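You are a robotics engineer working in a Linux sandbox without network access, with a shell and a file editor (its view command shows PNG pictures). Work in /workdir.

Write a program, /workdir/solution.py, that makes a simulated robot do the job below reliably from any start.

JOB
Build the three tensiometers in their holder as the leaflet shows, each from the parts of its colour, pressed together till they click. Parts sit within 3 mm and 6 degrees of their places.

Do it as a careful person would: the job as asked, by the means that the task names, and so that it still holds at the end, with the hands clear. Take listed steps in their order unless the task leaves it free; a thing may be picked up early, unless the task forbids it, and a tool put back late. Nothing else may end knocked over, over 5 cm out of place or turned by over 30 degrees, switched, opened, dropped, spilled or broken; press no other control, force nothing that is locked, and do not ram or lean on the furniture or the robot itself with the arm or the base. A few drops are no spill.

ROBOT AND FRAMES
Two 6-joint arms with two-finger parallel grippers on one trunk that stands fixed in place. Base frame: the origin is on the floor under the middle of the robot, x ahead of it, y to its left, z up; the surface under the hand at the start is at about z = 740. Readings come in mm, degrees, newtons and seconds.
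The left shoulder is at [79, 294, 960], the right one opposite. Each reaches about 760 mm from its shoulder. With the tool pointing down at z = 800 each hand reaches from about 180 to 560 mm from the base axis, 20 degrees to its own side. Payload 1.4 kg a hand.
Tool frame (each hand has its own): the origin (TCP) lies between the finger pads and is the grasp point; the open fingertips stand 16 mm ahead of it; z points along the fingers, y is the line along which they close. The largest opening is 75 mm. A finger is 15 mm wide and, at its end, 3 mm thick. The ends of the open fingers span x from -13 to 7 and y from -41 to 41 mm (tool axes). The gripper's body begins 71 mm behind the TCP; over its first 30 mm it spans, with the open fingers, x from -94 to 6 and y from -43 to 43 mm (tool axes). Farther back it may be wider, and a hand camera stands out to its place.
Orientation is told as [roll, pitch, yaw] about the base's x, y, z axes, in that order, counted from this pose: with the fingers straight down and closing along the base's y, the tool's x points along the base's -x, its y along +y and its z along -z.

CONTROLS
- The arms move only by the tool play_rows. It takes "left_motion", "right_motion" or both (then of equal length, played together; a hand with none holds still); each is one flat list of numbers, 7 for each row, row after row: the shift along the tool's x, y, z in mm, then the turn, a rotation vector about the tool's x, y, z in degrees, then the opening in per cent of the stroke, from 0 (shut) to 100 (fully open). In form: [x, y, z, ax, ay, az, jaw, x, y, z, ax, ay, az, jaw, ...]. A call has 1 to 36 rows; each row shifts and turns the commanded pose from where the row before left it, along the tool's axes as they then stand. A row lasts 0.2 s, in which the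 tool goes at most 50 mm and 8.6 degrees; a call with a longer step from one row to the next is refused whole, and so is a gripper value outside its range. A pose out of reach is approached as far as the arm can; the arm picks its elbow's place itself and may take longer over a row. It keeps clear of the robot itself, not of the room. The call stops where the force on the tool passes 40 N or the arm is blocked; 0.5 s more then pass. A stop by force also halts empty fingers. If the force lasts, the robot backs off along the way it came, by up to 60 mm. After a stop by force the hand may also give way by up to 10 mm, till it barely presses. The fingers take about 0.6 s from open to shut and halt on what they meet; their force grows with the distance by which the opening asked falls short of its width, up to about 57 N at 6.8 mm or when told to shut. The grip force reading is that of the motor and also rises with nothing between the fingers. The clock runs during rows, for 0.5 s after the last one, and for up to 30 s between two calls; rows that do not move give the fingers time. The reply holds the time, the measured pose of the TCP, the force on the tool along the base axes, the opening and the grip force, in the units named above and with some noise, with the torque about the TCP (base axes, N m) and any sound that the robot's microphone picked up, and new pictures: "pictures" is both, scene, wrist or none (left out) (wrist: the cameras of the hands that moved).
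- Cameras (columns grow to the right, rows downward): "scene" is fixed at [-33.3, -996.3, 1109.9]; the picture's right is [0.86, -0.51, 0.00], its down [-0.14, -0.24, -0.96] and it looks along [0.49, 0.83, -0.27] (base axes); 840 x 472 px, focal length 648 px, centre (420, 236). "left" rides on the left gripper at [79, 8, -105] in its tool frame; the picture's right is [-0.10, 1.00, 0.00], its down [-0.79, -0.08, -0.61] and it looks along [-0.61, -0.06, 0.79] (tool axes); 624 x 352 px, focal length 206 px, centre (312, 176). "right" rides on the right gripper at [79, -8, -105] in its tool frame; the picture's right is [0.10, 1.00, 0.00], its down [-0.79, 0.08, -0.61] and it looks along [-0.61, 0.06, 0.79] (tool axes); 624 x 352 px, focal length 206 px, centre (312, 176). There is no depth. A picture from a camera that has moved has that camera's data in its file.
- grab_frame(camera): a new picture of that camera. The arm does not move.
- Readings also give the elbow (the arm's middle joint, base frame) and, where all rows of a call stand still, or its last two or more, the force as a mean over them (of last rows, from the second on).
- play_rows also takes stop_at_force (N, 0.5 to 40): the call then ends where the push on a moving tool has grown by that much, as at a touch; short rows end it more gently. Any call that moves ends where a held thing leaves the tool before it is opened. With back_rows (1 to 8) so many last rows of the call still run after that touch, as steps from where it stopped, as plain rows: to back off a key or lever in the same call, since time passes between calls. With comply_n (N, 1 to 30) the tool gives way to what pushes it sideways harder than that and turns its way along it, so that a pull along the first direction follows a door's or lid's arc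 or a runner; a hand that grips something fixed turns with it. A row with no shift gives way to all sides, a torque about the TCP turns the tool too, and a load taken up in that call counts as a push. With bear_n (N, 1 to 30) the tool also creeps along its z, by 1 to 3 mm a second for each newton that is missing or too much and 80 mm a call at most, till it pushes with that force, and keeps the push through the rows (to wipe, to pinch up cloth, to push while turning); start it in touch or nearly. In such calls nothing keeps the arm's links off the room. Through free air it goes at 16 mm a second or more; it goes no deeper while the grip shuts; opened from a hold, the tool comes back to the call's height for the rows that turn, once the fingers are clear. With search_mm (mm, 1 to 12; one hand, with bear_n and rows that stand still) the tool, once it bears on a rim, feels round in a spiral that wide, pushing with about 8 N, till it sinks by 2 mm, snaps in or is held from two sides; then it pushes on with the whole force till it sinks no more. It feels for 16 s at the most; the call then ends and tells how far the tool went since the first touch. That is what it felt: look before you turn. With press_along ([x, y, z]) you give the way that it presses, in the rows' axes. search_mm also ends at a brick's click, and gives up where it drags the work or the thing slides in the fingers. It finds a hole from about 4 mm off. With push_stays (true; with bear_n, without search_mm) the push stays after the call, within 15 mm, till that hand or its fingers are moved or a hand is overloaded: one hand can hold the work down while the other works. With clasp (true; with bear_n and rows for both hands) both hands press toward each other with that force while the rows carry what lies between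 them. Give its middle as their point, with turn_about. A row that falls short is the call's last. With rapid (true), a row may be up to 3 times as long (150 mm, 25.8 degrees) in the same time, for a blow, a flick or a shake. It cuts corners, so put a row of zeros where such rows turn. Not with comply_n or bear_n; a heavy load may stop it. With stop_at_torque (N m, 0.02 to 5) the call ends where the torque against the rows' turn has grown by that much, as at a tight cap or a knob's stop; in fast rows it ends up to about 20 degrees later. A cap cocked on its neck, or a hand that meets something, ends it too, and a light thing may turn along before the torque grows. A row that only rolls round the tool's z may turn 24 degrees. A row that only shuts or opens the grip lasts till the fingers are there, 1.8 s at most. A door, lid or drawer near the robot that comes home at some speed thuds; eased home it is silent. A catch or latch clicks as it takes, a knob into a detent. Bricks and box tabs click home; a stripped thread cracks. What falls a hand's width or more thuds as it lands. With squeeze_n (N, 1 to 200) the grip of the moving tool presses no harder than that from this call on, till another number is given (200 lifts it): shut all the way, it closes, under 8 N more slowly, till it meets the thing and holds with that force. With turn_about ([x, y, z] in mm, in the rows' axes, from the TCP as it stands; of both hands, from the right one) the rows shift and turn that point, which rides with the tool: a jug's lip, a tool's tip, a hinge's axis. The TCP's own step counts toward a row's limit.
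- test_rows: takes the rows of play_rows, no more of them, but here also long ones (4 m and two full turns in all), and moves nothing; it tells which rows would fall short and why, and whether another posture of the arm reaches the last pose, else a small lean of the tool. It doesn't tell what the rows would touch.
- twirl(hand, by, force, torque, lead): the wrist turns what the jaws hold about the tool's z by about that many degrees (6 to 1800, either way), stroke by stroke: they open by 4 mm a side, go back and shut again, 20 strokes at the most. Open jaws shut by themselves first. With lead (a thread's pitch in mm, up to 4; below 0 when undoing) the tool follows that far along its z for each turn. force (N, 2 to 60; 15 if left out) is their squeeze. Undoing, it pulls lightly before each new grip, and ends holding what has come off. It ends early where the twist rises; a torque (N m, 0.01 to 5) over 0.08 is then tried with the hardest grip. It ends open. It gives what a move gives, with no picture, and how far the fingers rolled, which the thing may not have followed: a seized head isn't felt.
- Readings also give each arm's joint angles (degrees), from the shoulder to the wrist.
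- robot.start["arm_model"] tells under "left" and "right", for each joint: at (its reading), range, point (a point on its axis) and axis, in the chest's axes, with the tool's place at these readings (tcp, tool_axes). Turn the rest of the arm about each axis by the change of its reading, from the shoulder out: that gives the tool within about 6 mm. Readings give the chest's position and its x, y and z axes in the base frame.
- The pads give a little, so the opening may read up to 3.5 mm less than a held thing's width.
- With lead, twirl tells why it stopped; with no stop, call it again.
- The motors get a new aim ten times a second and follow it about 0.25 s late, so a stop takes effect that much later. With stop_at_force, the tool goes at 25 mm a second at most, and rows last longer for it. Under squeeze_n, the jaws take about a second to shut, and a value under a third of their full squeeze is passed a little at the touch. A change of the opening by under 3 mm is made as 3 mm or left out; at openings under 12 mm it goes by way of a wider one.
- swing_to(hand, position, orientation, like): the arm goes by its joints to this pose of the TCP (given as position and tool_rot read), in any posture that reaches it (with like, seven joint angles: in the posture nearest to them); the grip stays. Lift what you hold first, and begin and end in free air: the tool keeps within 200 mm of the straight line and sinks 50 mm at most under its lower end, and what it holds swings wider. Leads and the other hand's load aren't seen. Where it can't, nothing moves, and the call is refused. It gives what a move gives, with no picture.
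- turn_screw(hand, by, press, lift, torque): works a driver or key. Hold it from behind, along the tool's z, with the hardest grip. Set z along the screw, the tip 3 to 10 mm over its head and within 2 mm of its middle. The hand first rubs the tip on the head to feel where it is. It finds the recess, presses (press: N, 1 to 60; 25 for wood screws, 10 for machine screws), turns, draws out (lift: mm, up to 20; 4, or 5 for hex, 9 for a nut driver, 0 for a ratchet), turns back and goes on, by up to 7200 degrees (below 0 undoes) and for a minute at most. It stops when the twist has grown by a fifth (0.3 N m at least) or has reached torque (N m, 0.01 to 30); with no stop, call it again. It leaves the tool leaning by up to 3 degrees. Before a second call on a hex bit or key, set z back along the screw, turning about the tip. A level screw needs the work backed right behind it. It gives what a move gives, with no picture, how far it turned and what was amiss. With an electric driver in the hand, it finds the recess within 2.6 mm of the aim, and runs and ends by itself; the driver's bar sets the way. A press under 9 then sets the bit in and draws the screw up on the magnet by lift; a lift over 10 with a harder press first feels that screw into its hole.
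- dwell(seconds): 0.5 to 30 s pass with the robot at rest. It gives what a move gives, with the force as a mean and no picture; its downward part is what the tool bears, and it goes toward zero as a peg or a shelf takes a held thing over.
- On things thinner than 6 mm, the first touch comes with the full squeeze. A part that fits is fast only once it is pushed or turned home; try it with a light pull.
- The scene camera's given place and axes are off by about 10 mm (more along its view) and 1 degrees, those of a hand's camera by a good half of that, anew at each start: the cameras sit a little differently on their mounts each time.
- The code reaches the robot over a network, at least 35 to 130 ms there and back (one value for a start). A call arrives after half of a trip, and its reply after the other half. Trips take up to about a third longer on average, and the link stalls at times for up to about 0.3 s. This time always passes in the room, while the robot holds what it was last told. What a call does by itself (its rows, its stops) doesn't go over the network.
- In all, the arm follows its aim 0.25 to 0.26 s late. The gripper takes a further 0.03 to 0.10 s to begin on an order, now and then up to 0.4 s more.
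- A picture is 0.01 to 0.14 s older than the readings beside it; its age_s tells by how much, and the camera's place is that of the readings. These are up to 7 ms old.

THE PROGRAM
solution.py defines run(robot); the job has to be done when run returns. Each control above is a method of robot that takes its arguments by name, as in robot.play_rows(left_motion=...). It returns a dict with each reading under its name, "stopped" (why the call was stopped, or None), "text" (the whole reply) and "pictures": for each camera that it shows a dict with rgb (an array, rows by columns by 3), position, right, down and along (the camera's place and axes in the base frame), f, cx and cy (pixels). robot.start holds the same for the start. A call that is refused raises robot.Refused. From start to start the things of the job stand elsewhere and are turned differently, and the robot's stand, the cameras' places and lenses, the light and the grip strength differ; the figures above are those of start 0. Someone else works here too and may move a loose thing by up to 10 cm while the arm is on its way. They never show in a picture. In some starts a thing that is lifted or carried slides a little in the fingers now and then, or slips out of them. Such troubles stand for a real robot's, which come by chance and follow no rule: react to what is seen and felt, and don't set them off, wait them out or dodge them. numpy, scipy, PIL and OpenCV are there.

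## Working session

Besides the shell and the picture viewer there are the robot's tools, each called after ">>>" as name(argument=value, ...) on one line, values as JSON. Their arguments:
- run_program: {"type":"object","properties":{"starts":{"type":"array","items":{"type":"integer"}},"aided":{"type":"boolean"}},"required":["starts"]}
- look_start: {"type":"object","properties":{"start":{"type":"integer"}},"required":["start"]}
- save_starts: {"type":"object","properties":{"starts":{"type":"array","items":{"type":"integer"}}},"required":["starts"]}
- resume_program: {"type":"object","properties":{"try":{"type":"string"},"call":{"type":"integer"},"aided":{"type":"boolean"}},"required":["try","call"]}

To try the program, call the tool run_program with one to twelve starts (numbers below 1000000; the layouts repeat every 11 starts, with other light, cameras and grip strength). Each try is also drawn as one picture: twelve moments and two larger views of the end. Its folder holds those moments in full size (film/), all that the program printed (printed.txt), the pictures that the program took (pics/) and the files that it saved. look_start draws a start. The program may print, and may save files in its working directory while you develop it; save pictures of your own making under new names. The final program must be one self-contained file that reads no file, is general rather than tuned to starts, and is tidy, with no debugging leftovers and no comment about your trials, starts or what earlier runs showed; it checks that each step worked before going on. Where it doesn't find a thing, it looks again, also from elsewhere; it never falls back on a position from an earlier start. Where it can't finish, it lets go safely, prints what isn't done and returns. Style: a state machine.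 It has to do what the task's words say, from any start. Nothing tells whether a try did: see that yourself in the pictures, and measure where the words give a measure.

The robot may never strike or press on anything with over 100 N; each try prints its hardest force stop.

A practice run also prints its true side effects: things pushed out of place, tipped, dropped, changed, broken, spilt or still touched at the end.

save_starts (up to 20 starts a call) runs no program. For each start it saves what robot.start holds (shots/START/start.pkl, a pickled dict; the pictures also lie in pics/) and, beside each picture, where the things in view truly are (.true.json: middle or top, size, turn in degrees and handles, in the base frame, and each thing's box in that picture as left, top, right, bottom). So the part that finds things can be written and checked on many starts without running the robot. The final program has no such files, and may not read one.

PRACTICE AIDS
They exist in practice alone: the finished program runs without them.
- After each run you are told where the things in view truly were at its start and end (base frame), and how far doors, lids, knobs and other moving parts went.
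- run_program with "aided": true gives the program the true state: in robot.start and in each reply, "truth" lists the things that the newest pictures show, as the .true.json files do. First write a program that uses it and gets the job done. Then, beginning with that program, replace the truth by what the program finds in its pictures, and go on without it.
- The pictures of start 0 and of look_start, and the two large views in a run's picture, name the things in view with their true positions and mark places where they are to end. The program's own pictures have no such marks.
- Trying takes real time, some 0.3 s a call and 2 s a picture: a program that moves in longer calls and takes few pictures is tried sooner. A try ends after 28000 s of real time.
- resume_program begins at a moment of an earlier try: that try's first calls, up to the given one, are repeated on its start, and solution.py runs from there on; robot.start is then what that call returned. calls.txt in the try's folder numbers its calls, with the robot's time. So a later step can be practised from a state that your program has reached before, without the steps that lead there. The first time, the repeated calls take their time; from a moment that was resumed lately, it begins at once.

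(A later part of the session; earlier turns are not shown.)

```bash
        depth[nearer], surface[nearer] = t[nearer], s[nearer]
    return depth, surface


def line_samples(a, b, step, surface):
    """Points, directions and surfaces along a straight edge."""
    a, b = np.array(a, float), np.array(b, float)
    n = int(np.clip(norm(b - a) / step, 2, 24))
    t = (np.arange(n)[:, None] + 0.5) / n
    return a + t * (b - a), np.tile(unit(b - a), (n, 1)), np.full(n, surface)


def circle_samples(centre, radius, step, surface):
    n = int(np.clip(2 * np.pi * radius / step, 12, 56))
    a = np.arange(n) * 2 * np.pi / n
    c, s = np.cos(a), np.sin(a)
    return centre + radius * np.c_[c, s, 0 * a], np.c_[-s, c, 0 * a], np.full(n, surface)


def loop_samples(corners, step, surface):
    return [line_samples(corners[i - 1], corners[i], step, surface) for i in range(len(corners))]


def box_samples(low, high, step, surface):
    corners = [(low[0], low[1]), (high[0], low[1]), (high[0], high[1]), (low[0], high[1])]
    return (loop_samples([(*c, low[2]) for c in corners], step, surface)
            + loop_samples([(*c, high[2]) for c in corners], step, surface)
            + [line_samples((*c, low[2]), (*c, high[2]), step, surface) for c in corners])


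class Body:
    """A rigid thing with a pose that the cameras can refine."""

    middle = np.zeros(3)
    size = 0.0

    def __init__(self, T):
        self.T = T

    @property
    def centre(self):
        return carry(self.T, self.middle)

    @property
    def axis(self):
        return self.T[:3, 2]

    def move(self, step):
        self.T = nudged(self.T, step, self.centre)

    def cast(self, eye, rays):
        return cast_all(self.solids(), eye, rays)


class Part(Body):
    """One of the round parts; its frame is at the lower end, z toward the upper end."""

    def __init__(self, kind, colour, T=np.eye(4)):
        super().__init__(T)
        self.kind, self.colour = kind, colour
        self.stack = np.array(profile(kind, colour), float)
        self.length, self.radius = self.stack[-1, 1], self.stack[:, 2].max()
        self.middle = np.array([0.0, 0.0, self.length / 2])
        self.size = float(np.hypot(self.length / 2, self.radius))
        self.bore = {"collar": COLLAR_BORE, "cup": 0.0}.get(kind, SOCKET_RADIUS)

    def __str__(self):
        return f"{COLOURS.get(self.colour, 'drip')} {self.kind}"

    def at(self, T):
        return Part(self.kind, self.colour, T)

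    def point(self, height):
        return self.T[:3, 3] + height * self.axis

    def lowest(self):
        """Height of the part's lowest point."""
        ends = self.T[2, 3] + self.stack[:, :2] * self.axis[2]
        return float((ends.min(1) - self.stack[:, 2] * norm(self.axis[:2])).min())

    def solids(self):
        return [Cylinder(self.T, low, high, radius) for low, high, radius, _ in self.stack]

    def skin(self):
        """Points that cover the part's surface, in its own frame."""
        return np.vstack([circle_samples(z * UP, radius, 8.0, OTHER)[0] for low, high, radius, _ in self.stack
                          for z in np.linspace(low, high, 2 + int((high - low) / 16))])

    def cast(self, eye, rays):
        o, d = (eye - self.T[:3, 3]) @ self.T[:3, :3], rays @ self.T[:3, :3]
        a = d[:, 0] ** 2 + d[:, 1] ** 2 + 1e-12
        closest = -(d[:, :2] @ o[:2]) / a
        miss = o[0] ** 2 + o[1] ** 2 - closest * closest * a
        inside = self.stack[:, 2] ** 2 - miss[:, None]
        half = np.sqrt(np.maximum(inside, 0) / a[:, None])
        dz = np.where(np.abs(d[:, 2:]) < 1e-9, 1e-9, d[:, 2:])
        low, high = (self.stack[:, 0] - o[2]) / dz, (self.stack[:, 1] - o[2]) / dz
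        enter, leave = np.minimum(low, high), np.maximum(low, high)
        near = np.maximum(enter, closest[:, None] - half)
        hit = (inside > 0) & (near < np.minimum(leave, closest[:, None] + half)) & (near > 0)
        near = np.where(hit, near, np.inf)
        k = near.argmin(1)
        depth = near[np.arange(len(d)), k]
        surface = np.where(np.isfinite(depth), self.stack[k, 3], NOTHING).astype(int)
        if self.bore:
            half = np.sqrt(np.maximum(self.bore ** 2 - miss, 0) / a)
            in_bore = (depth == enter[:, 0]) & (np.abs(enter[:, 0] - closest) < half)
            if self.kind == "collar":
                through = in_bore & (closest + half > leave[:, 0])
                depth = np.where(through, np.inf, np.where(in_bore, closest + half, depth))
                surface[through] = NOTHING
            else:
                surface[in_bore & (d[:, 2] > 0)] = OTHER
        return depth, surface

    def edges(self, eye, step):
        """Where the part's painted surface may end, seen from an eye in the part's frame."""
        away, toward = norm(eye[:2]), np.arctan2(eye[1], eye[0])
        found = []
        for k, (low, high, radius, surface) in enumerate(self.stack):
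            if surface == self.colour and away > 1.05 * radius:
                for a in toward + np.arccos(radius / away) * np.array([1, -1]):
                    side = radius * np.array([np.cos(a), np.sin(a), 0])
                    found.append(line_samples(side + (low + 0.6) * UP, side + (high - 0.6) * UP, step, self.colour))
            for z, other in ((low, k - 1), (high, k + 1)):
                if surface == self.colour or (0 <= other < len(self.stack) and self.stack[other, 2] > radius):
                    found.append(circle_samples(z * UP, radius, step, self.colour))
                if self.kind == "collar":
                    found.append(circle_samples(z * UP, self.bore, step, self.colour))
        return found


class Holder(Body):
    """The holder; its frame is on the bench under the middle hole, x away from the colour marks."""

    middle = np.array([0.0, 0.0, 25.0])
    size = 165.0
    TOP, HOLE_RADIUS, FLOOR = 44.0, 11.5, 12.0
    SLOT = {GREEN: 95.0, ORANGE: 0.0, BLUE: -95.0}
    BLOCK = ((-25.0, -135.0, BOARD), (25.0, 135.0, TOP))
    PLATE_MARK, FACE_MARK, MARK_HALF = (-42.0, -28.0), (17.0, 39.0), 22.0

    def solids(self):
        return [Box(self.T, *self.BLOCK, DARK), Box(self.T, (-45, -140, 0), (30, 140, BOARD)),
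                Box(self.T, (-16, -163, 0), (10, 163, 8))]

    def mark(self, colour):
        return np.array([-31.0, self.SLOT[colour], 19.0])

    def cast(self, eye, rays):
        depth, surface = super().cast(eye, rays)
        x, y, z = carry(inverse(self.T), eye + np.minimum(depth, 1e5)[:, None] * rays).T
        on_plate = (np.abs(z - BOARD) < 0.01) & (x > self.PLATE_MARK[0]) & (x < self.PLATE_MARK[1])
        on_face = (np.abs(x - self.BLOCK[0][0]) < 0.01) & (z > self.FACE_MARK[0]) & (z < self.FACE_MARK[1])
        for colour, slot in self.SLOT.items():
            surface[(on_plate | on_face) & (np.abs(y - slot) < self.MARK_HALF)] = colour
            surface[(np.abs(z - self.TOP) < 0.01) & (np.hypot(x, y - slot) < self.HOLE_RADIUS)] = HOLE
        return depth, surface

    def edges(self, eye, step):
        found = box_samples(*self.BLOCK, 2 * step, DARK)
        (x0, x1), (z0, z1), face = self.PLATE_MARK, self.FACE_MARK, self.BLOCK[0][0]
        for colour, slot in self.SLOT.items():
            a, b = slot - self.MARK_HALF, slot + self.MARK_HALF
            found += loop_samples([(x0, a, BOARD), (x1, a, BOARD), (x1, b, BOARD), (x0, b, BOARD)], 2 * step, colour)
            found += loop_samples([(face, a, z0), (face, a, z1), (face, b, z1), (face, b, z0)], 2 * step, colour)
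            found.append(circle_samples(np.array([0, slot, self.TOP]), self.HOLE_RADIUS, 1.5 * step, HOLE))
        return found


FINGER_TIP = [(7, 0.15, 16), (-6.4, 0, 16), (7, 2.7, 16), (-6.4, 2.7, 16),
              (7, 0, -10.7), (-28.3, 0.9, -10.7), (7, 7.4, -10.7), (-28.3, 7.4, -10.7)]
FINGER_ROOT = FINGER_TIP[4:] + [(-55, 1.9, -43), (7.4, 22.1, -47.1), (9, 26.5, -57), (9, 26.5, -64),
                                (9, 0, -64), (-55, 26, -64), (-55, 2, -64)]
FINGER_EDGES = [((-11, 0.2, 10.4), (-37.3, 1.3, -21.6), -1), ((7, 3.4, 12), (7, 6.7, -6.7), 1),
                ((7, 8.6, -13.6), (7.4, 20.9, -44.2), 1), ((7, 0.9, 16), (7, 2.0, 16), 0)]
PALM = [(x, y, z) for x, z in ((9, -69), (9, -95), (-94, -69), (-94, -130)) for y in (-45, 45)]


def finger_points(points, side, opening):
    return (np.array(points, float) + [0, opening / 2, 0]) * [1, side, 1]
E
cat > c_vision.py <<'E'
from b_bodies import *  #DEV


# ---------------------------------------------------------------- pictures and edge fitting

class View:
    """One picture with its camera pose and maps that tell which surface each pixel may show."""

    def __init__(self, picture, rig, light=None):
        self.rig, self.rgb = rig, picture["rgb"].astype(np.float32)
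        self.f, self.c = picture["f"], np.array([picture["cx"], picture["cy"]]) - 0.5
        u, _, vt = np.linalg.svd(np.c_[picture["right"], picture["down"], picture["along"]])
        self.given = pose(picture["position"], u @ vt)
        self.height, self.width = self.rgb.shape[:2]
        self.hidden = np.zeros((self.height, self.width), np.uint8)
        self.play = np.zeros(6)
        self.place()
        self.light, self.maps = light, {}

    def place(self):
        self.T = self.rig.camera(self, self.rig.values, self.play)

    @property
    def eye(self):
        return self.T[:3, 3]

    def project(self, points):
        P = (points - self.eye) @ self.T[:3, :3]
        return self.c + self.f * P[..., :2] / np.maximum(P[..., 2:], 1e-3), P[..., 2]

    def rays(self, uv):
        return np.c_[(uv - self.c) / self.f, np.ones(len(uv))] @ self.T[:3, :3].T

    def on_plane(self, uv, z):
        rays = self.rays(np.atleast_2d(uv))
        return self.eye + rays * (z - self.eye[2]) / np.minimum(rays[:, 2:], -1e-3)

    def shows(self, uv, border=3):
        ok = ((uv > border) & (uv < [self.width - 1 - border, self.height - 1 - border])).all(-1)
        i = np.rint(uv[ok]).astype(int)
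        ok[ok] = self.hidden[i[:, 1], i[:, 0]] == 0
        return ok

    def hide(self, points, pad):
        """Masks the convex hull of some points."""
        uv, depth = self.project(points)
        if (depth > 1).sum() >= 3:
            hull = cv2.convexHull(np.rint(np.clip(uv[depth > 1], -4000, 4000)).astype(np.int32))
            cv2.fillConvexPoly(self.hidden, hull, 1)
            cv2.polylines(self.hidden, [hull], True, 1, 2 * pad + 1)

    def hide_gripper(self, opening):
        tool = self.T @ inverse(self.rig.mount())
        self.hide(carry(tool, PALM), 3)
        for side in (1, -1):
            self.hide(carry(tool, finger_points(FINGER_TIP, side, opening)), 2)
            self.hide(carry(tool, finger_points(FINGER_ROOT, side, opening)), 3)
        bar = grid([9, -5], [-opening / 2 - 20, max(opening / 2, 38 - opening / 2)], [-57, -70])
        self.hide(carry(tool, bar * [1, -SIDE[self.rig.hand], 1]), 3)

    def classify(self):
        """Takes the bare bench as neutral grey and works out the surface maps."""
        uv, depth = self.project(grid(np.arange(330, 660, 8), np.arange(-520, 360, 8), [TABLE]))
        i = np.rint(uv[self.shows(uv) & (depth > 0)]).astype(int)
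        seen = self.rgb[i[:, 1], i[:, 0]]
        if len(seen) > 300 or self.light is None:
            tint = np.log((seen[:, [0, 2]] + 4) / (seen[:, 1:2] + 4))
            grey = (np.abs(tint - [0.07, -0.19]) < 0.22).all(1) & (seen[:, 1] > 0.6 * np.percentile(seen[:, 1], 75))
            if grey.sum() > 0.4 * len(seen) or self.light is None:
                self.light = np.median(seen[grey] if grey.any() else seen, 0)
        r, g, b = np.moveaxis(np.log(self.rgb * (128 / self.light) + 8), 2, 0)
        red, blue = r - g, b - g
        bright = np.log(self.rgb.mean(2) * (128 / self.light.mean()) + 8) - np.float32(np.log(136))
        lit = ramp(np.maximum(np.maximum(r, g), b), 3.3, 3.7)
        tint = np.maximum(np.abs(red), 0.6 * np.abs(blue))
        self.maps = {GREEN: ramp(np.minimum(-red, 0.1 - blue), 0.16, 0.4) * lit,
                     ORANGE: ramp(red, 0.41, 0.57) * lit,
                     BLUE: ramp(np.minimum(blue, (blue - red) / 1.7), 0.24, 0.44) * lit,
                     BLACK: ramp(bright, -0.6, -0.95) * ramp(tint, 0.4, 0.25),
                     WHITE: ramp(bright, 0.0, 0.25) * ramp(tint, 0.25, 0.15),
                     WOOD: ramp(red, 0.1, 0.18) * ramp(red, 0.55, 0.43) * ramp(blue, -0.15, -0.27) * lit,
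                     OTHER: ramp(tint, 0.14, 0.08) * ramp(np.abs(bright + 0.1), 0.55, 0.4),
                     DARK: -bright / 0.55}
        return self

    def sample(self, image, uv):
        uv = uv.astype(np.float32)
        return cv2.remap(image, uv[..., 0], uv[..., 1], cv2.INTER_LINEAR, borderMode=cv2.BORDER_REPLICATE)

    def locate(self, uv, normals, surfaces, reach):
        """Seeks along each normal where the surface ends; gives offsets in pixels and which were found."""
        d = np.arange(-reach - 2.5, reach + 2.6, 0.5)
        lines = uv[:, None] + d[:, None] * normals[:, None]
        values = np.zeros(lines.shape[:2])
        for surface in np.unique(surfaces):
            image = self.maps[DARK if surface in (BLACK, HOLE, PAPER) else surface]
            values[surfaces == surface] = self.sample(image, lines[surfaces == surface]) * (-1.5 if surface == PAPER else 1)
        total = np.cumsum(np.c_[np.zeros(len(values)), values], 1)
        j = np.arange(5, len(d) - 5)
        gain = (total[:, j] - total[:, j - 5] - total[:, j + 6] + total[:, j + 1]) / 5
        gain = np.minimum(gain, 0.8 + 0.2 * gain)
        best = (gain - 0.15 * (d[j] / reach) ** 2).argmax(1)
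        offset, found = d[j][best], gain[np.arange(len(best)), best] > 0.35
        across = np.arange(-2.5, 2.6, 0.5)
        for _ in range(2):
            strip = self.sample(self.rgb, uv[:, None] + (offset[:, None] + across)[..., None] * normals[:, None])
            outer = strip[:, -2:].mean(1)
            jump = strip[:, :2].mean(1) - outer
            contrast = (jump * jump).sum(1) + 1e-6
            share = ((strip - outer[:, None]) * jump[:, None]).sum(2) / contrast[:, None]
            offset = offset + np.clip(0.5 * (share[:, 2:-2] - 0.5).sum(1), -1.2, 1.2)
        return offset, found & (contrast > 150) & self.shows(uv + offset[:, None] * normals)

    def normals(self, points, directions):
        uv = self.project(points)[0]
        t = unit(self.project(points + 0.2 * directions)[0] - uv)
        return np.c_[-t[:, 1], t[:, 0]]

    def in_front(self, body, things):
        """Those things that may stand in the line of sight to a body."""
        to_body = body.centre - self.eye
        near = []
        for thing in things:
            to_thing = thing.centre - self.eye
            spread = np.degrees(np.arcsin(min(body.size / norm(to_body), 1)) + np.arcsin(min(thing.size / norm(to_thing), 1)))
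            if thing is not body and norm(to_thing) - thing.size < norm(to_body) + body.size \
                    and angle(to_body, to_thing) < spread:
                near.append(thing)
        return near


class Sighting:
    """Points on a body's edges and the places in a picture where those edges were found."""

    NOISE, BIAS, SHIFT, ENOUGH = 0.3, 0.18, 0.08, 20

    def __init__(self, view, body, points, uv, normals, surfaces, reach):
        offset, found = view.locate(uv, normals, surfaces, reach)
        self.view, self.body, self.expected, self.surfaces = view, body, len(points), surfaces[found]
        self.points, self.normals = points[found], normals[found]
        self.uv = (uv + offset[:, None] * normals)[found]

    @classmethod
    def of(cls, view, body, things, reach):
        centre, depth = view.project(body.centre)
        if depth < 20 or (np.abs(centre - view.c) > view.c + 2.5 * view.f * body.size / depth).any():
            return None
        local = carry(inverse(body.T), view.eye)
        points, directions, surfaces = map(np.concatenate, zip(*body.edges(local, 2.5 * depth / view.f)))
        world = carry(body.T, points)
        uv, depth = view.project(world)
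        ok = view.shows(uv) & (depth > 25)
        if ok.sum() < 5:
            return None
        points, uv, depth, surfaces = points[ok], uv[ok], depth[ok], surfaces[ok]
        n = view.normals(world[ok], directions[ok] @ body.T[:3, :3].T)
        probes = np.vstack([uv + k * n for k in (0, -0.3, 0.3, -2, 2)])
        t, met = cast_all([body] + view.in_front(body, things), view.eye, view.rays(probes))
        t, met = t.reshape(5, -1), met.reshape(5, -1)
        inner = met == surfaces
        dark = np.isin(met[1:3], (BLACK, HOLE, DARK)).all(0) & (surfaces == DARK)
        marked = np.isin(met[1:3], tuple(COLOURS)).any(0) & (surfaces == DARK)
        ok = ((np.maximum(t[1], t[2]) > depth - 2.5) & (t[0] > depth - 4) & (np.abs(t[1:3] - depth).min(0) < 8)
              & (inner[1] != inner[2]) & (inner[1] == inner[3]) & (inner[2] == inner[4]) & ~dark & ~marked)
        if ok.sum() < 5:
            return None
        n[inner[2]] *= -1
        return cls(view, body, points[ok], uv[ok], n[ok], surfaces[ok], reach)

    def errors(self):
        return ((self.view.project(carry(self.body.T, self.points))[0] - self.uv) * self.normals).sum(1)

    def agreeing(self):
        return int((np.abs(self.errors()) < 1.0).sum())

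    def equations(self, centre, reach):
        """Normal equations for a shift of the body and a turn of it about the centre."""
        view, n = self.view, self.normals
        world = carry(self.body.T, self.points)
        P = (world - view.eye) @ view.T[:3, :3]
        slope = np.c_[n, -(n * P[:, :2]).sum(1) / P[:, 2]] * (view.f / P[:, 2:]) @ view.T[:3, :3].T
        J = np.c_[slope, np.radians(np.cross(world - centre, slope)), np.ones(len(n)), n]
        r = self.errors()
        scale = self.NOISE + 0.3 * max(reach - 2, 0)
        w = 1 / (scale ** 2 + 0.6 * r ** 2) / max(1.0, len(r) / self.ENOUGH / (1 + self.body.size // 100 * 2))
        H, g = J.T @ (J * w[:, None]), J.T @ (r * w)
        K = H[:6, 6:] @ np.linalg.inv(H[6:, 6:] + np.diag(np.array([self.BIAS, self.SHIFT, self.SHIFT]) ** -2))
        return H[:6, :6] - K @ H[6:, :6], g[:6] - K @ g[6:]


def fit_body(body, views, covariance, reaches, things=()):
    """Fits one body to pictures whose camera poses are known; gives (agreeing, expected, covariance)."""
    prior, moved, seen = np.linalg.inv(covariance), np.zeros(6), []
    H = prior
    for reach in reaches:
        seen = [s for s in (Sighting.of(v, body, things, reach) for v in views) if s]
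        for _ in range(2):
            terms = [s.equations(body.centre, reach) for s in seen]
            H = prior + sum(t[0] for t in terms)
            step = -np.linalg.solve(H, prior @ moved + sum(t[1] for t in terms))
            body.move(step)
            moved += step
    return sum(s.agreeing() for s in seen), sum(s.expected for s in seen), np.linalg.inv(H)


def spread(shift, turn, frame=np.eye(3)):
    """A pose covariance from standard deviations along and about the axes of a frame."""
    C = np.zeros((6, 6))
    C[:3, :3] = frame @ np.diag(np.broadcast_to(shift, 3) ** 2.0) @ frame.T
    C[3:, 3:] = frame @ np.diag(np.broadcast_to(turn, 3) ** 2.0) @ frame.T
    return C


def fit_mount(rig, views, opening):
    """Finds how a hand's camera sits on it from the outline of the fingers; gives values and covariance."""
    rows = [(*line_samples(*finger_points([a, b], side, opening), 2.5, DARK), np.full(1, side * outward))
            for side in (1, -1) for a, b, outward in FINGER_EDGES]
    points, directions, surfaces = (np.concatenate([r[k] for r in rows]) for k in range(3))
    outward = np.concatenate([np.repeat(r[3], len(r[0])) for r in rows])
    sigma = rig.SPREAD[rig.MOUNT]
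    fingers, best = Body(None), (-1, None, None)

    def sight(view, reach):
        view.T = np.eye(4)
        world = carry(fingers.T, points)
        n = view.normals(world, directions @ fingers.T[:3, :3].T)
        n *= np.sign(np.where(outward == 0, -n[:, 1], n[:, 0] * outward))[:, None]
        return Sighting(view, fingers, points, view.project(world)[0], n, surfaces, reach)

    for start in grid([-5, 0, 5], [-6, 0, 6], [-9, 0, 9]):
        values = np.r_[start, 0, 0, 0]
        for reach in (8, 5, 3, 2, 2):
            fingers.T = inverse(rig.given_mount @ pose(values[:3], rotation(values[3:])))
            seen = [sight(v, reach) for v in views]
            terms = [s.equations(np.zeros(3), reach) for s in seen]
            H = np.diag(sigma ** -2) + sum(t[0] for t in terms) / len(views)
            values = values - np.linalg.solve(H, values / sigma ** 2 - sum(t[1] for t in terms) / len(views))
        share = sum(s.agreeing() for s in seen) / sum(s.expected for s in seen)
        if share > best[0]:
            best = (share, values, np.linalg.inv(H))
    for view in views:
        view.place()
    return best


class Estimator:
    """Joint Gaussian estimate of the rigs' errors and of the poses of the bodies on the bench."""

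    def __init__(self, rigs):
        self.items, self.P = [], np.zeros((0, 0))
        for rig in rigs:
            self.put(rig, np.diag(rig.SPREAD ** 2))

    @property
    def bodies(self):
        return [item for item in self.items if isinstance(item, Body)]

    def span(self, item):
        sizes = [6 if isinstance(i, Body) else len(i.values) for i in self.items]
        k = self.items.index(item)
        return np.arange(sum(sizes[:k]), sum(sizes[:k + 1]))

    def drop(self, item):
        if item in self.items:
            gone = self.span(item)
            self.P = np.delete(np.delete(self.P, gone, 0), gone, 1)
            self.items.remove(item)

    def put(self, item, covariance):
        self.drop(item)
        self.items.append(item)
        n = len(self.P)
        self.P = np.pad(self.P, (0, len(covariance)))
        self.P[n:, n:] = covariance

    def loosen(self, item, covariance):
        self.P[np.ix_(self.span(item), self.span(item))] += covariance

    def update(self, views, reaches, things=(), only=None, commit=True):
        """Adjusts everything to some pictures; gives each body's (agreeing, expected) edge counts."""
        n = len(self.P)
        prior = np.diag(np.concatenate([np.zeros(n)] + [v.rig.PLAY ** -2 for v in views]))
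        prior[:n, :n] = np.linalg.inv(self.P)
        spans = {item: self.span(item) for item in self.items}
        moved, H, seen = np.concatenate([np.zeros(n)] + [v.play for v in views]), prior, []
        for reach in reaches:
            seen = [[s for s in (Sighting.of(v, b, [*self.bodies, *things], reach) for b in only or self.bodies) if s]
                    for v in views]
            for _ in range(2):
                H, g = prior.copy(), prior @ moved
                for k, view in enumerate(views):
                    self.gather(view, seen[k], reach, spans, n + 6 * k + np.arange(6), H, g)
                step = -np.linalg.solve(H, g)
                moved += step
                for item, span in spans.items():
                    item.move(step[span])
                for k, view in enumerate(views):
                    view.play = moved[n + 6 * k:n + 6 * k + 6].copy()
                    view.place()
        if commit:
            self.P = np.linalg.inv(H)[:n, :n]
            self.P = (self.P + self.P.T) / 2
        counts = {}
        for s in itertools.chain(*seen):
            counts[s.body] = counts.get(s.body, 0) + np.array([s.agreeing(), s.expected])
        return counts

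    @staticmethod
    def gather(view, sightings, reach, spans, play_span, H, g):
        rig, m = view.rig, len(view.rig.values)
        probe = 1e-3 * np.eye(m + 6)
        camera = difference(rig.camera(view, rig.values + probe[:, :m], view.play + probe[:, m:]), view.T).T / 1e-3
        for s in sightings:
            if (len(s.points) if reach > 2 else s.agreeing()) < 0.45 * s.expected:
                continue
            Hs, gs = s.equations(s.body.centre, reach)
            J = -camera
            J[:3] += np.radians(np.cross(J[3:].T, s.body.centre - view.eye)).T
            J = np.c_[J, np.eye(6)]
            span = np.r_[spans[rig], play_span, spans[s.body]]
            H[np.ix_(span, span)] += J.T @ Hs @ J
            g[span] += J.T @ gs
E
cd ../dev; cat > tools.py <<'E'
import sys,pickle,time,glob; sys.path.insert(0,'/workdir/src')
from c_vision import *
from sheet import sheet,pics
np.set_printoptions(precision=2,suppress=True,linewidth=200)
def draw(view,bodies,scale=2,flip=True,mask=False):
    im=view.rgb.astype(np.uint8).copy()
    if mask: im[view.hidden>0,0]=120
    im=cv2.resize(im,None,fx=scale,fy=scale,interpolation=cv2.INTER_CUBIC)
    for b in bodies:
        s=Sighting.of(view,b,bodies,2)
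        if s is None: continue
        local=carry(inverse(b.T),view.eye)
        for u,e in zip(view.project(carry(b.T,s.points))[0],s.errors()):
            x,y=np.rint((u+.5)*scale-.5).astype(int); im[y:y+2,x:x+2]=(255,0,255) if abs(e)<1 else (255,255,0)
    return im[::-1,::-1] if flip and isinstance(view.rig,ArmModel) else im
E
cat > e1.py <<'E'
from tools import *
_,B0,_=pickle.load(open('/tmp/BA.pkl','rb'))
B=[Part(b.kind,b.colour,b.T) for b in B0]
rigs={h:ArmModel(h) for h in SIDE}; est=Estimator(rigs.values())
V=[];P=[p for p in pics('005_start3') if p[1]!='scene']
for n,cam,p,r in P:
    v=View(p,rigs[cam],next((w.light for w in V[::-1] if w.rig is rigs[cam]),None)); v.hide_gripper(75); v.classify(); v.hidden[:]=0; V.append(v)
t=time.time()
for h in SIDE:
    sh,val,C=fit_mount(rigs[h],[v for v in V if v.rig is rigs[h]][:2],75); print(h,sh,val,np.sqrt(np.diag(C)),time.time()-t)
    rigs[h].values[22:]=val; P0=np.diag(rigs[h].SPREAD**2); P0[22:,22:]=C; est.put(rigs[h],P0)
rigs['left'].values[:6]=[-.2,1,.4,.2,1.5,-1.4]; rigs['right'].values[:6]=[.15,.1,.2,-.3,-1.4,-2.3]
for v in V: v.place(); v.hide_gripper(75)
H=Holder(pose([515,-110,740])); est.put(H,spread([5,5,.05],[.02,.02,2]))
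for b in B: est.put(b,spread([.3,.3,.2],[.3,.3,.3] if b.axis[2]>.9 else 1))
t=time.time();c=est.update(V,(8,6,4,3,2,2));print(time.time()-t)
for h in SIDE: print(h,rigs[h].values,'\n',np.sqrt(np.diag(est.P))[est.span(rigs[h])],'\n play',np.std([v.play for v in V if v.rig is rigs[h]],0))
print(H.centre,rotvec(H.T[:3,:3]));print([tuple(x.tolist()) for x in c.values()])
pickle.dump((V,B,H,rigs,est),open('/tmp/E1.pkl','wb'))
sheet([draw(V[i],B+[H],1.5,mask=True) for i in (9,12,20,42)],'../v/a.png',2)
print([v.light[1] for v in V])
E
python3 e1.py
```

```text
left 0.881578947368421 [-2.3  -3.86 -5.7   0.12 -0.08  0.05] [0.85 0.46 0.5  0.21 0.29 0.19] 0.13367843627929688
right 0.9210526315789473 [ 3.61 -1.73 -3.78  0.27  0.5   0.25] [0.88 0.47 0.52 0.22 0.31 0.19] 0.2641620635986328
6.056554555892944
left [-0.37  0.57  0.54  0.07  1.64 -1.19  0.07  0.02 -0.14 -0.09 -0.02 -0.21  0.57  0.2   0.58 -0.05  3.56 -1.85  0.85 -0.06 -0.74 -0.02 -1.76 -3.97 -5.84  0.   -0.28  0.12] 
 [0.29 0.14 0.13 0.1  0.07 0.24 0.15 0.25 0.12 0.21 0.35 0.14 0.3  0.28 0.23 0.57 0.48 0.31 0.61 0.06 0.09 0.28 0.54 0.23 0.3  0.06 0.16 0.18] 
 play [0.1  0.02 0.02 0.03 0.04 0.05]
right [ 0.3   0.21  0.48 -0.74 -1.35 -2.9   0.15  0.27  0.01  0.25 -0.05 -0.17 -0.21  0.44  0.74 -0.3   0.34  3.23  1.12  0.15 -0.42  0.02  3.78 -1.76 -3.74  0.16  0.43  0.24] 
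 [0.28 0.1  0.09 0.09 0.06 0.23 0.11 0.25 0.11 0.14 0.32 0.08 0.26 0.23 0.15 0.32 0.35 0.26 0.6  0.04 0.06 0.28 0.51 0.19 0.28 0.04 0.15 0.17] 
 play [0.07 0.02 0.02 0.03 0.04 0.05]
[ 515.11 -109.85  765.16] [0.01 0.   0.06]
[(4378, 5109), (1061, 1150), (820, 876), (1232, 1236), (1537, 1552), (1531, 1550), (1393, 1601), (1284, 1481), (1427, 1605), (724, 884), (1057, 1230), (814, 1282), (735, 1209), (854, 1133), (419, 440), (968, 1206)]
[np.float32(159.0), np.float32(148.0), np.float32(162.0), np.float32(146.0), np.float32(146.0), np.float32(147.0), np.float32(153.0), np.float32(143.0), np.float32(159.0), np.float32(144.0), np.float32(144.0), np.float32(147.0), np.float32(144.0), np.float32(156.0), np.float32(156.0), np.float32(156.0), np.float32(156.0), np.float32(156.0), np.float32(156.0), np.float32(156.0), np.float32(153.0), np.float32(162.0), np.float32(161.0), np.float32(152.0), np.float32(155.0), np.float32(151.0), np.float32(154.0), np.float32(150.0), np.float32(126.0), np.float32(146.0), np.float32(160.0), np.float32(153.0), np.float32(144.0), np.float32(144.0), np.float32(168.5), np.float32(144.0), np.float32(149.0), np.float32(164.0), np.float32(155.0), np.float32(150.0), np.float32(142.0), np.float32(150.0), np.float32(152.0), np.float32(152.0), np.float32(149.0), np.float32(139.0), np.float32(152.0), np.float32(145.0), np.float32(158.0), np.float32(142.0), np.float32(169.0), np.float32(155.0), np.float32(155.0)]
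```

View /workdir/v/a.png

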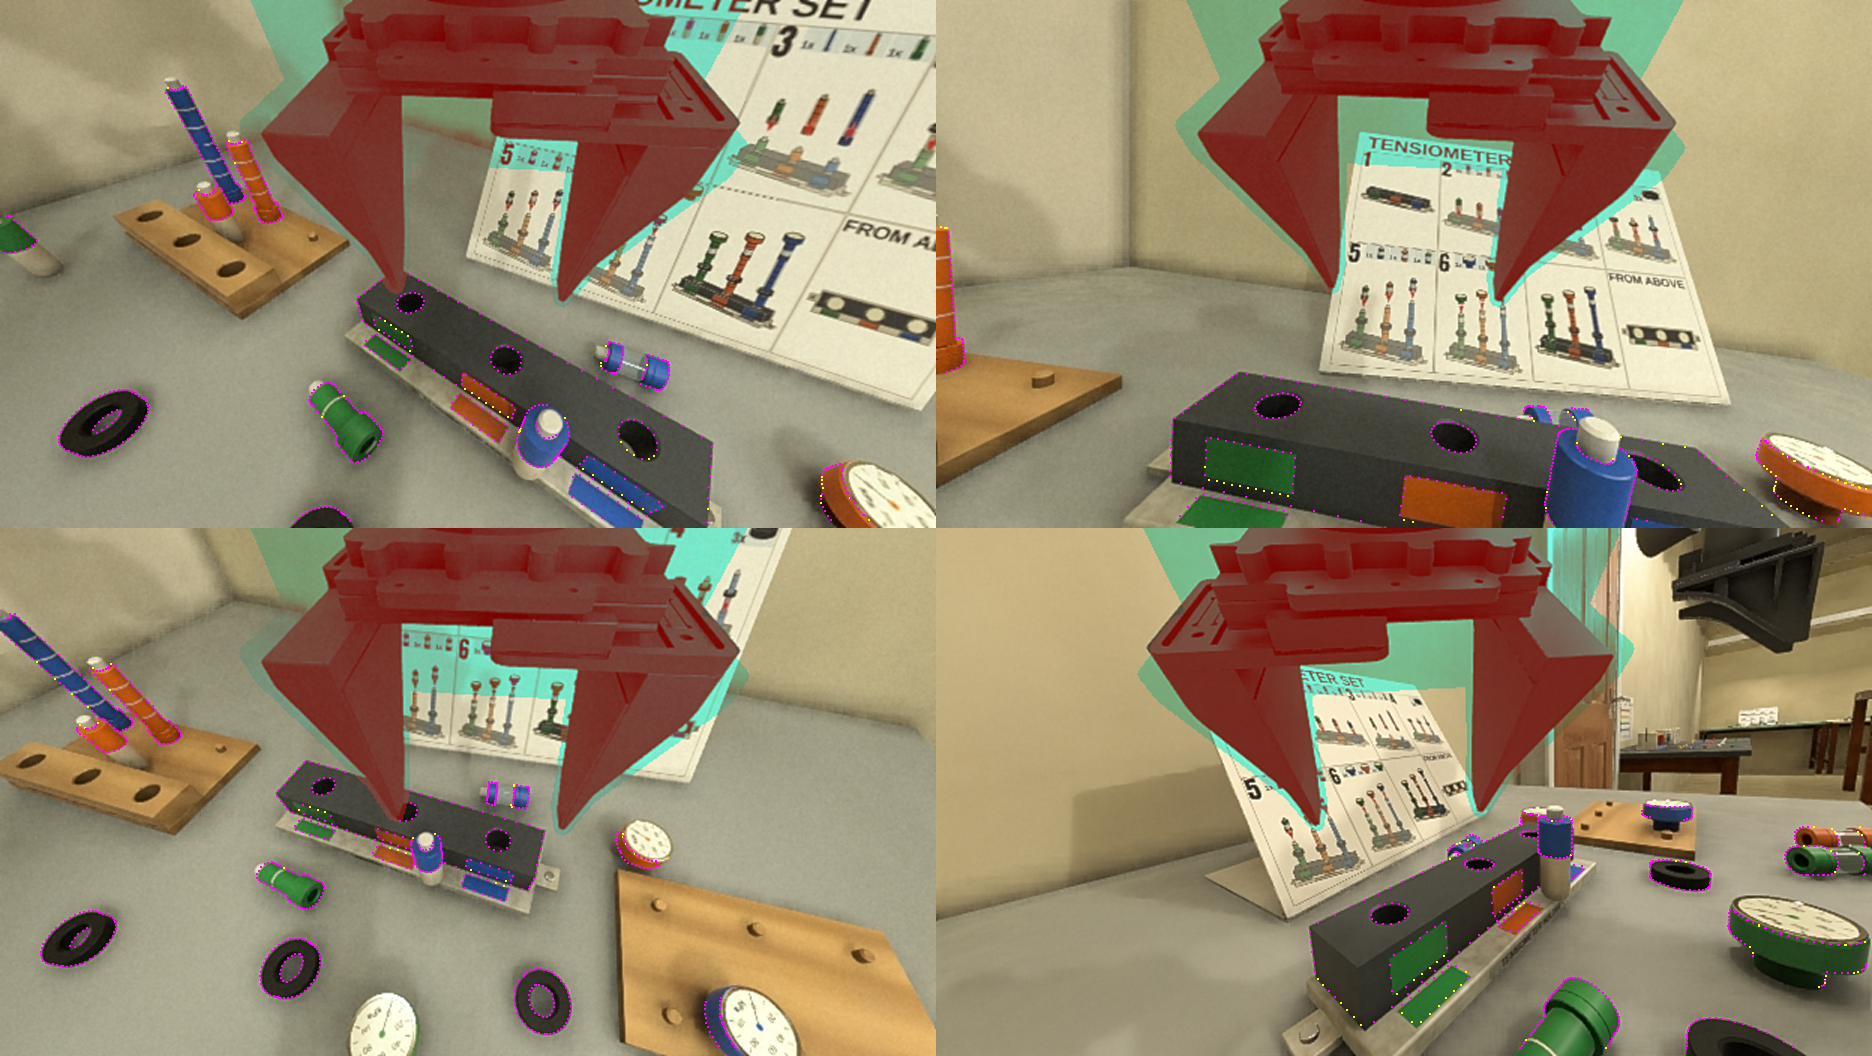

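```bash
cd /workdir; ls; wc -l src/*.py dev/*.py; cat src/a_geometry.py
```

```text
dev
pics
runs
shots
solution.py
src
start0
v
  253 src/a_geometry.py
  249 src/b_bodies.py
  322 src/c_vision.py
   42 dev/bot.py
   20 dev/c1.py
   38 dev/cal1.py
   38 dev/cal2.py
   28 dev/cal3.py
   29 dev/cal4.py
   21 dev/e1.py
   67 dev/f1.py
   13 dev/g1.py
   21 dev/g2.py
   57 dev/kin.py
   15 dev/sheet.py
   15 dev/tools.py
  133 dev/vis.py
 1361 total
"""Builds three tensiometers in their holder, in the order of the leaflet.

The hand cameras first calibrate both arms against the holder and map the bench. Each part is
then picked (with a regrasp on the bench where its pose asks for one), measured in the fingers,
lined up with its seat by eye, pressed home and checked. Units are mm, degrees and newtons.
"""
import itertools

import cv2
import numpy as np
from scipy.spatial.transform import Rotation

TABLE = 740.0
UP = np.array([0.0, 0.0, 1.0])
DOWN = np.diag([-1.0, 1.0, -1.0])
SIDE = {"left": 1.0, "right": -1.0}


# ---------------------------------------------------------------- geometry

def norm(v):
    return np.linalg.norm(v, axis=-1)


def unit(v):
    v = np.asarray(v, float)
    return v / (norm(v)[..., None] + 1e-12)


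def ramp(x, low, high):
    return np.clip((x - low) / (high - low), 0.0, 1.0)


def rotation(vector):
    return Rotation.from_rotvec(np.asarray(vector, float), degrees=True).as_matrix()


def rotvec(R):
    return Rotation.from_matrix(R).as_rotvec(degrees=True)


def about(axis, angle):
    """Rotation matrices about a coordinate axis, for one angle or an array of them."""
    a = np.radians(angle)
    i, j = (axis + 1) % 3, (axis + 2) % 3
    R = np.zeros(np.shape(a) + (3, 3))
    R[..., axis, axis] = 1.0
    R[..., i, i] = R[..., j, j] = np.cos(a)
    R[..., j, i] = np.sin(a)
    R[..., i, j] = -R[..., j, i]
    return R


def pose(position, R=np.eye(3)):
    position = np.asarray(position, float)
    T = np.zeros(np.broadcast_shapes(position.shape[:-1], R.shape[:-2]) + (4, 4))
    T[..., :3, :3], T[..., :3, 3], T[..., 3, 3] = R, position, 1.0
    return T


def inverse(T):
    R = np.swapaxes(T[..., :3, :3], -1, -2)
    return pose(-(R @ T[..., :3, 3:])[..., 0], R)


def carry(T, points):
    """Points given in the frame T (or in each of several), expressed in the outer frame."""
    return np.asarray(points, float) @ np.swapaxes(T[..., :3, :3], -1, -2) + (
        T[..., None, :3, 3] if T.ndim > 2 else T[:3, 3])


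def shifted(T, shift):
    return pose(T[..., :3, 3] + shift, T[..., :3, :3])


def nudged(T, step, centre):
    """T turned by step[3:] about a centre and shifted by step[:3]."""
    R = rotation(step[3:])
    return pose(centre + R @ (T[:3, 3] - centre) + step[:3], R @ T[:3, :3])


def difference(A, B):
    return np.concatenate([A[..., :3, 3] - B[..., :3, 3],
                           rotvec(A[..., :3, :3] @ np.swapaxes(B[..., :3, :3], -1, -2))], -1)


def along(origin, axis):
    """A frame at the origin with its z along the axis and its y level."""
    z = unit(axis)
    y = unit(np.cross(UP, z)) if abs(z[2]) < 0.999 else unit(np.cross(z, [1.0, 0.0, 0.0]))
    return pose(origin, np.c_[np.cross(y, z), y, z])


def angle(a, b):
    return float(np.degrees(np.arctan2(norm(np.cross(a, b)), np.dot(a, b))))


def turn_onto(a, b):
    return unit(np.cross(a, b)) * angle(a, b)


def heading(yaw):
    return np.array([np.cos(np.radians(yaw)), np.sin(np.radians(yaw)), 0.0])


def bearing(v):
    return float(np.degrees(np.arctan2(v[1], v[0])))


def tool_pose(position, yaw, tilt):
    """The tool pointing down, leant forward by tilt and then turned by yaw."""
    return pose(position, about(2, yaw) @ about(1, -np.asarray(tilt, float)) @ DOWN)


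def grid(*axes):
    return np.stack(np.meshgrid(*axes, indexing="ij"), -1).reshape(-1, len(axes)).astype(float)


def between(A, B, step, turn):
    """Poses on the straight way from A (left out) to B."""
    d = difference(B, A)
    n = int(max(1, np.ceil(norm(d[:3]) / step), np.ceil(norm(d[3:]) / turn)))
    t = np.arange(1, n + 1)[:, None] / n
    return pose(A[:3, 3] + t * d[:3], rotation(t * d[3:]) @ A[:3, :3])


# ---------------------------------------------------------------- arm kinematics

JOINT_LOW = np.array([-145.0, -88.0, 16.0, -88.0, -84.0, -118.0])
JOINT_HIGH = np.array([145.0, 118.0, 175.0, 88.0, 84.0, 118.0])
JOINT_MIDDLE = np.array([0.0, 25.0, 90.0, 45.0, 0.0, 0.0])
SHOULDER, UPPER_ARM, FOREARM, WRIST = 20.0, 264.0, np.array([245.0, 0.0, 60.0]), 74.0
HAND = np.array([44.0, 0.0, 166.3])


def links(q):
    """Shoulder, elbow, wrist frame and tool frame for joint angles q, from the arm's root."""
    swing = about(2, q[..., 0])
    shoulder = swing[..., 0] * SHOULDER
    elbow = shoulder + (swing @ about(1, q[..., 1]))[..., 2] * UPPER_ARM
    wrist = elbow + swing @ about(1, q[..., 1] + q[..., 2] - 90) @ FOREARM
    R = swing @ about(1, q[..., 1] + q[..., 2] + q[..., 3] - 180)
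    tool = R @ about(0, q[..., 4]) @ DOWN @ about(2, q[..., 5])
    return shoulder, elbow, pose(wrist, R), pose(wrist - WRIST * R[..., 2] + tool @ HAND, tool)


def joint_angles(T):
    """Inverse of links(); NaN where the pose is out of reach."""
    R = T[..., :3, :3]
    w = T[..., :3, 3] - R @ HAND
    swing = np.degrees(np.arctan2(w[..., 1], w[..., 0]))
    R = about(2, -swing) @ R
    yaw = np.degrees(np.arcsin(np.clip(R[..., 1, 2], -1, 1)))
    pitch = np.arctan2(-R[..., 0, 2], -R[..., 2, 2])
    r = norm(w[..., :2]) + WRIST * np.sin(pitch) - SHOULDER
    z = w[..., 2] + WRIST * np.cos(pitch)
    fore = norm(FOREARM)
    c = (r * r + z * z - UPPER_ARM ** 2 - fore ** 2) / (2 * UPPER_ARM * fore)
    bend = np.where(np.abs(c) <= 1, np.arccos(np.clip(c, -1, 1)), np.nan)
    lift = np.degrees(np.arctan2(r, z) - np.arctan2(fore * np.sin(bend), UPPER_ARM + fore * np.cos(bend)))
    elbow = np.degrees(bend + np.arctan2(FOREARM[2], FOREARM[0]))
    pitch = np.degrees(pitch)
    M = DOWN @ about(0, -yaw) @ about(1, -pitch) @ R
    roll = np.degrees(np.arctan2(M[..., 1, 0], M[..., 0, 0]))
    return np.stack([swing, lift, elbow, (pitch - lift - elbow) % 360 - 180, yaw, roll], -1)


def joint_room(q):
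    """Degrees to the nearest joint limit; negative where out of reach."""
    return np.nan_to_num(np.minimum(q - JOINT_LOW, JOINT_HIGH - q).min(-1), nan=-99.0)


class ArmModel:
    """Maps read joint angles to the true pose of the hand and of its camera.

    Its values are: joint offsets, joint gains, gravity sag, root pose and camera mount."""

    SPREAD = np.r_[0.8, 1.5, 1.5, 2.0, 2.0, 2.0, [0.35] * 6, [0.6] * 4,
                   3.0, 3.0, 3.0, 0.9, 0.9, 0.3, 2.7, 2.7, 6.5, 0.45, 0.45, 0.45]
    PLAY = np.array([0.09, 0.05, 0.05, 0.07, 0.09, 0.11])
    MOUNT = slice(22, 28)

    def __init__(self, hand):
        s = SIDE[hand]
        self.hand = hand
        self.root = np.array([60.0, 300.0 * s, 960.0])
        self.values = np.zeros(len(self.SPREAD))
        z = unit([-0.6092, -0.0597 * s, 0.7908])
        x = unit(np.cross([-0.787, -0.077 * s, -0.6121], z))
        self.given_mount = pose([79.2, 7.75 * s, -105.1], np.c_[x, np.cross(z, x), z])

    def move(self, step):
        self.values = self.values + step

    @staticmethod
    def joint_error(q, v):
        a = np.radians(q)
        pitch = a[..., 1] + a[..., 2] + a[..., 3] - np.pi
        hand = -np.sin(pitch) * (0.55 + 0.45 * np.cos(a[..., 4]))
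        fore = np.sin(a[..., 1] + a[..., 2] - 0.24) + 0.35 * hand
        load = np.stack([0.65 * np.sin(a[..., 1]) + 0.45 * fore - 0.7, fore - 1, hand,
                         np.sin(a[..., 4]) * np.cos(pitch)], -1)
        error = v[..., :6] + v[..., 6:12] * (q - JOINT_MIDDLE) / 100
        error[..., 1:5] += v[..., 12:16] * load
        return error

    def base(self, v):
        return pose(self.root + v[..., 16:19], rotation(v[..., 19:22]))

    def mount(self, v=None):
        v = self.values if v is None else v
        return self.given_mount @ pose(v[..., 22:25], rotation(v[..., 25:28]))

    def frames(self, q, v=None):
        v = self.values if v is None else v
        shoulder, elbow, wrist, tool = links(q + self.joint_error(q, v))
        B = self.base(v)
        return B @ pose(shoulder), B @ pose(elbow), B @ wrist, B @ tool

    def tool(self, q):
        return self.frames(q)[3]

    def solve(self, T):
        true = joint_angles(inverse(self.base(self.values)) @ T)
        return true - self.joint_error(true - self.joint_error(true, self.values), self.values)

    def as_read(self, q):
        return shifted(links(q)[3], self.root)

    def from_read(self, T):
        return joint_angles(shifted(T, -self.root))

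    def camera(self, view, v, play):
        q = self.from_read(view.given @ inverse(self.given_mount))
        return self.frames(q + play, v)[3] @ self.mount(v)


class FixedCamera:
    """The scene camera's mounting error, with the same interface as ArmModel."""

    SPREAD = np.array([10.0, 10.0, 20.0, 1.0, 1.0, 1.0])
    PLAY = np.full(6, 0.01)

    def __init__(self):
        self.values = np.zeros(6)

    def move(self, step):
        self.values = self.values + step

    @staticmethod
    def camera(view, v, play):
        v = v + play
        return view.given @ pose(v[..., :3], rotation(v[..., 3:]))
```

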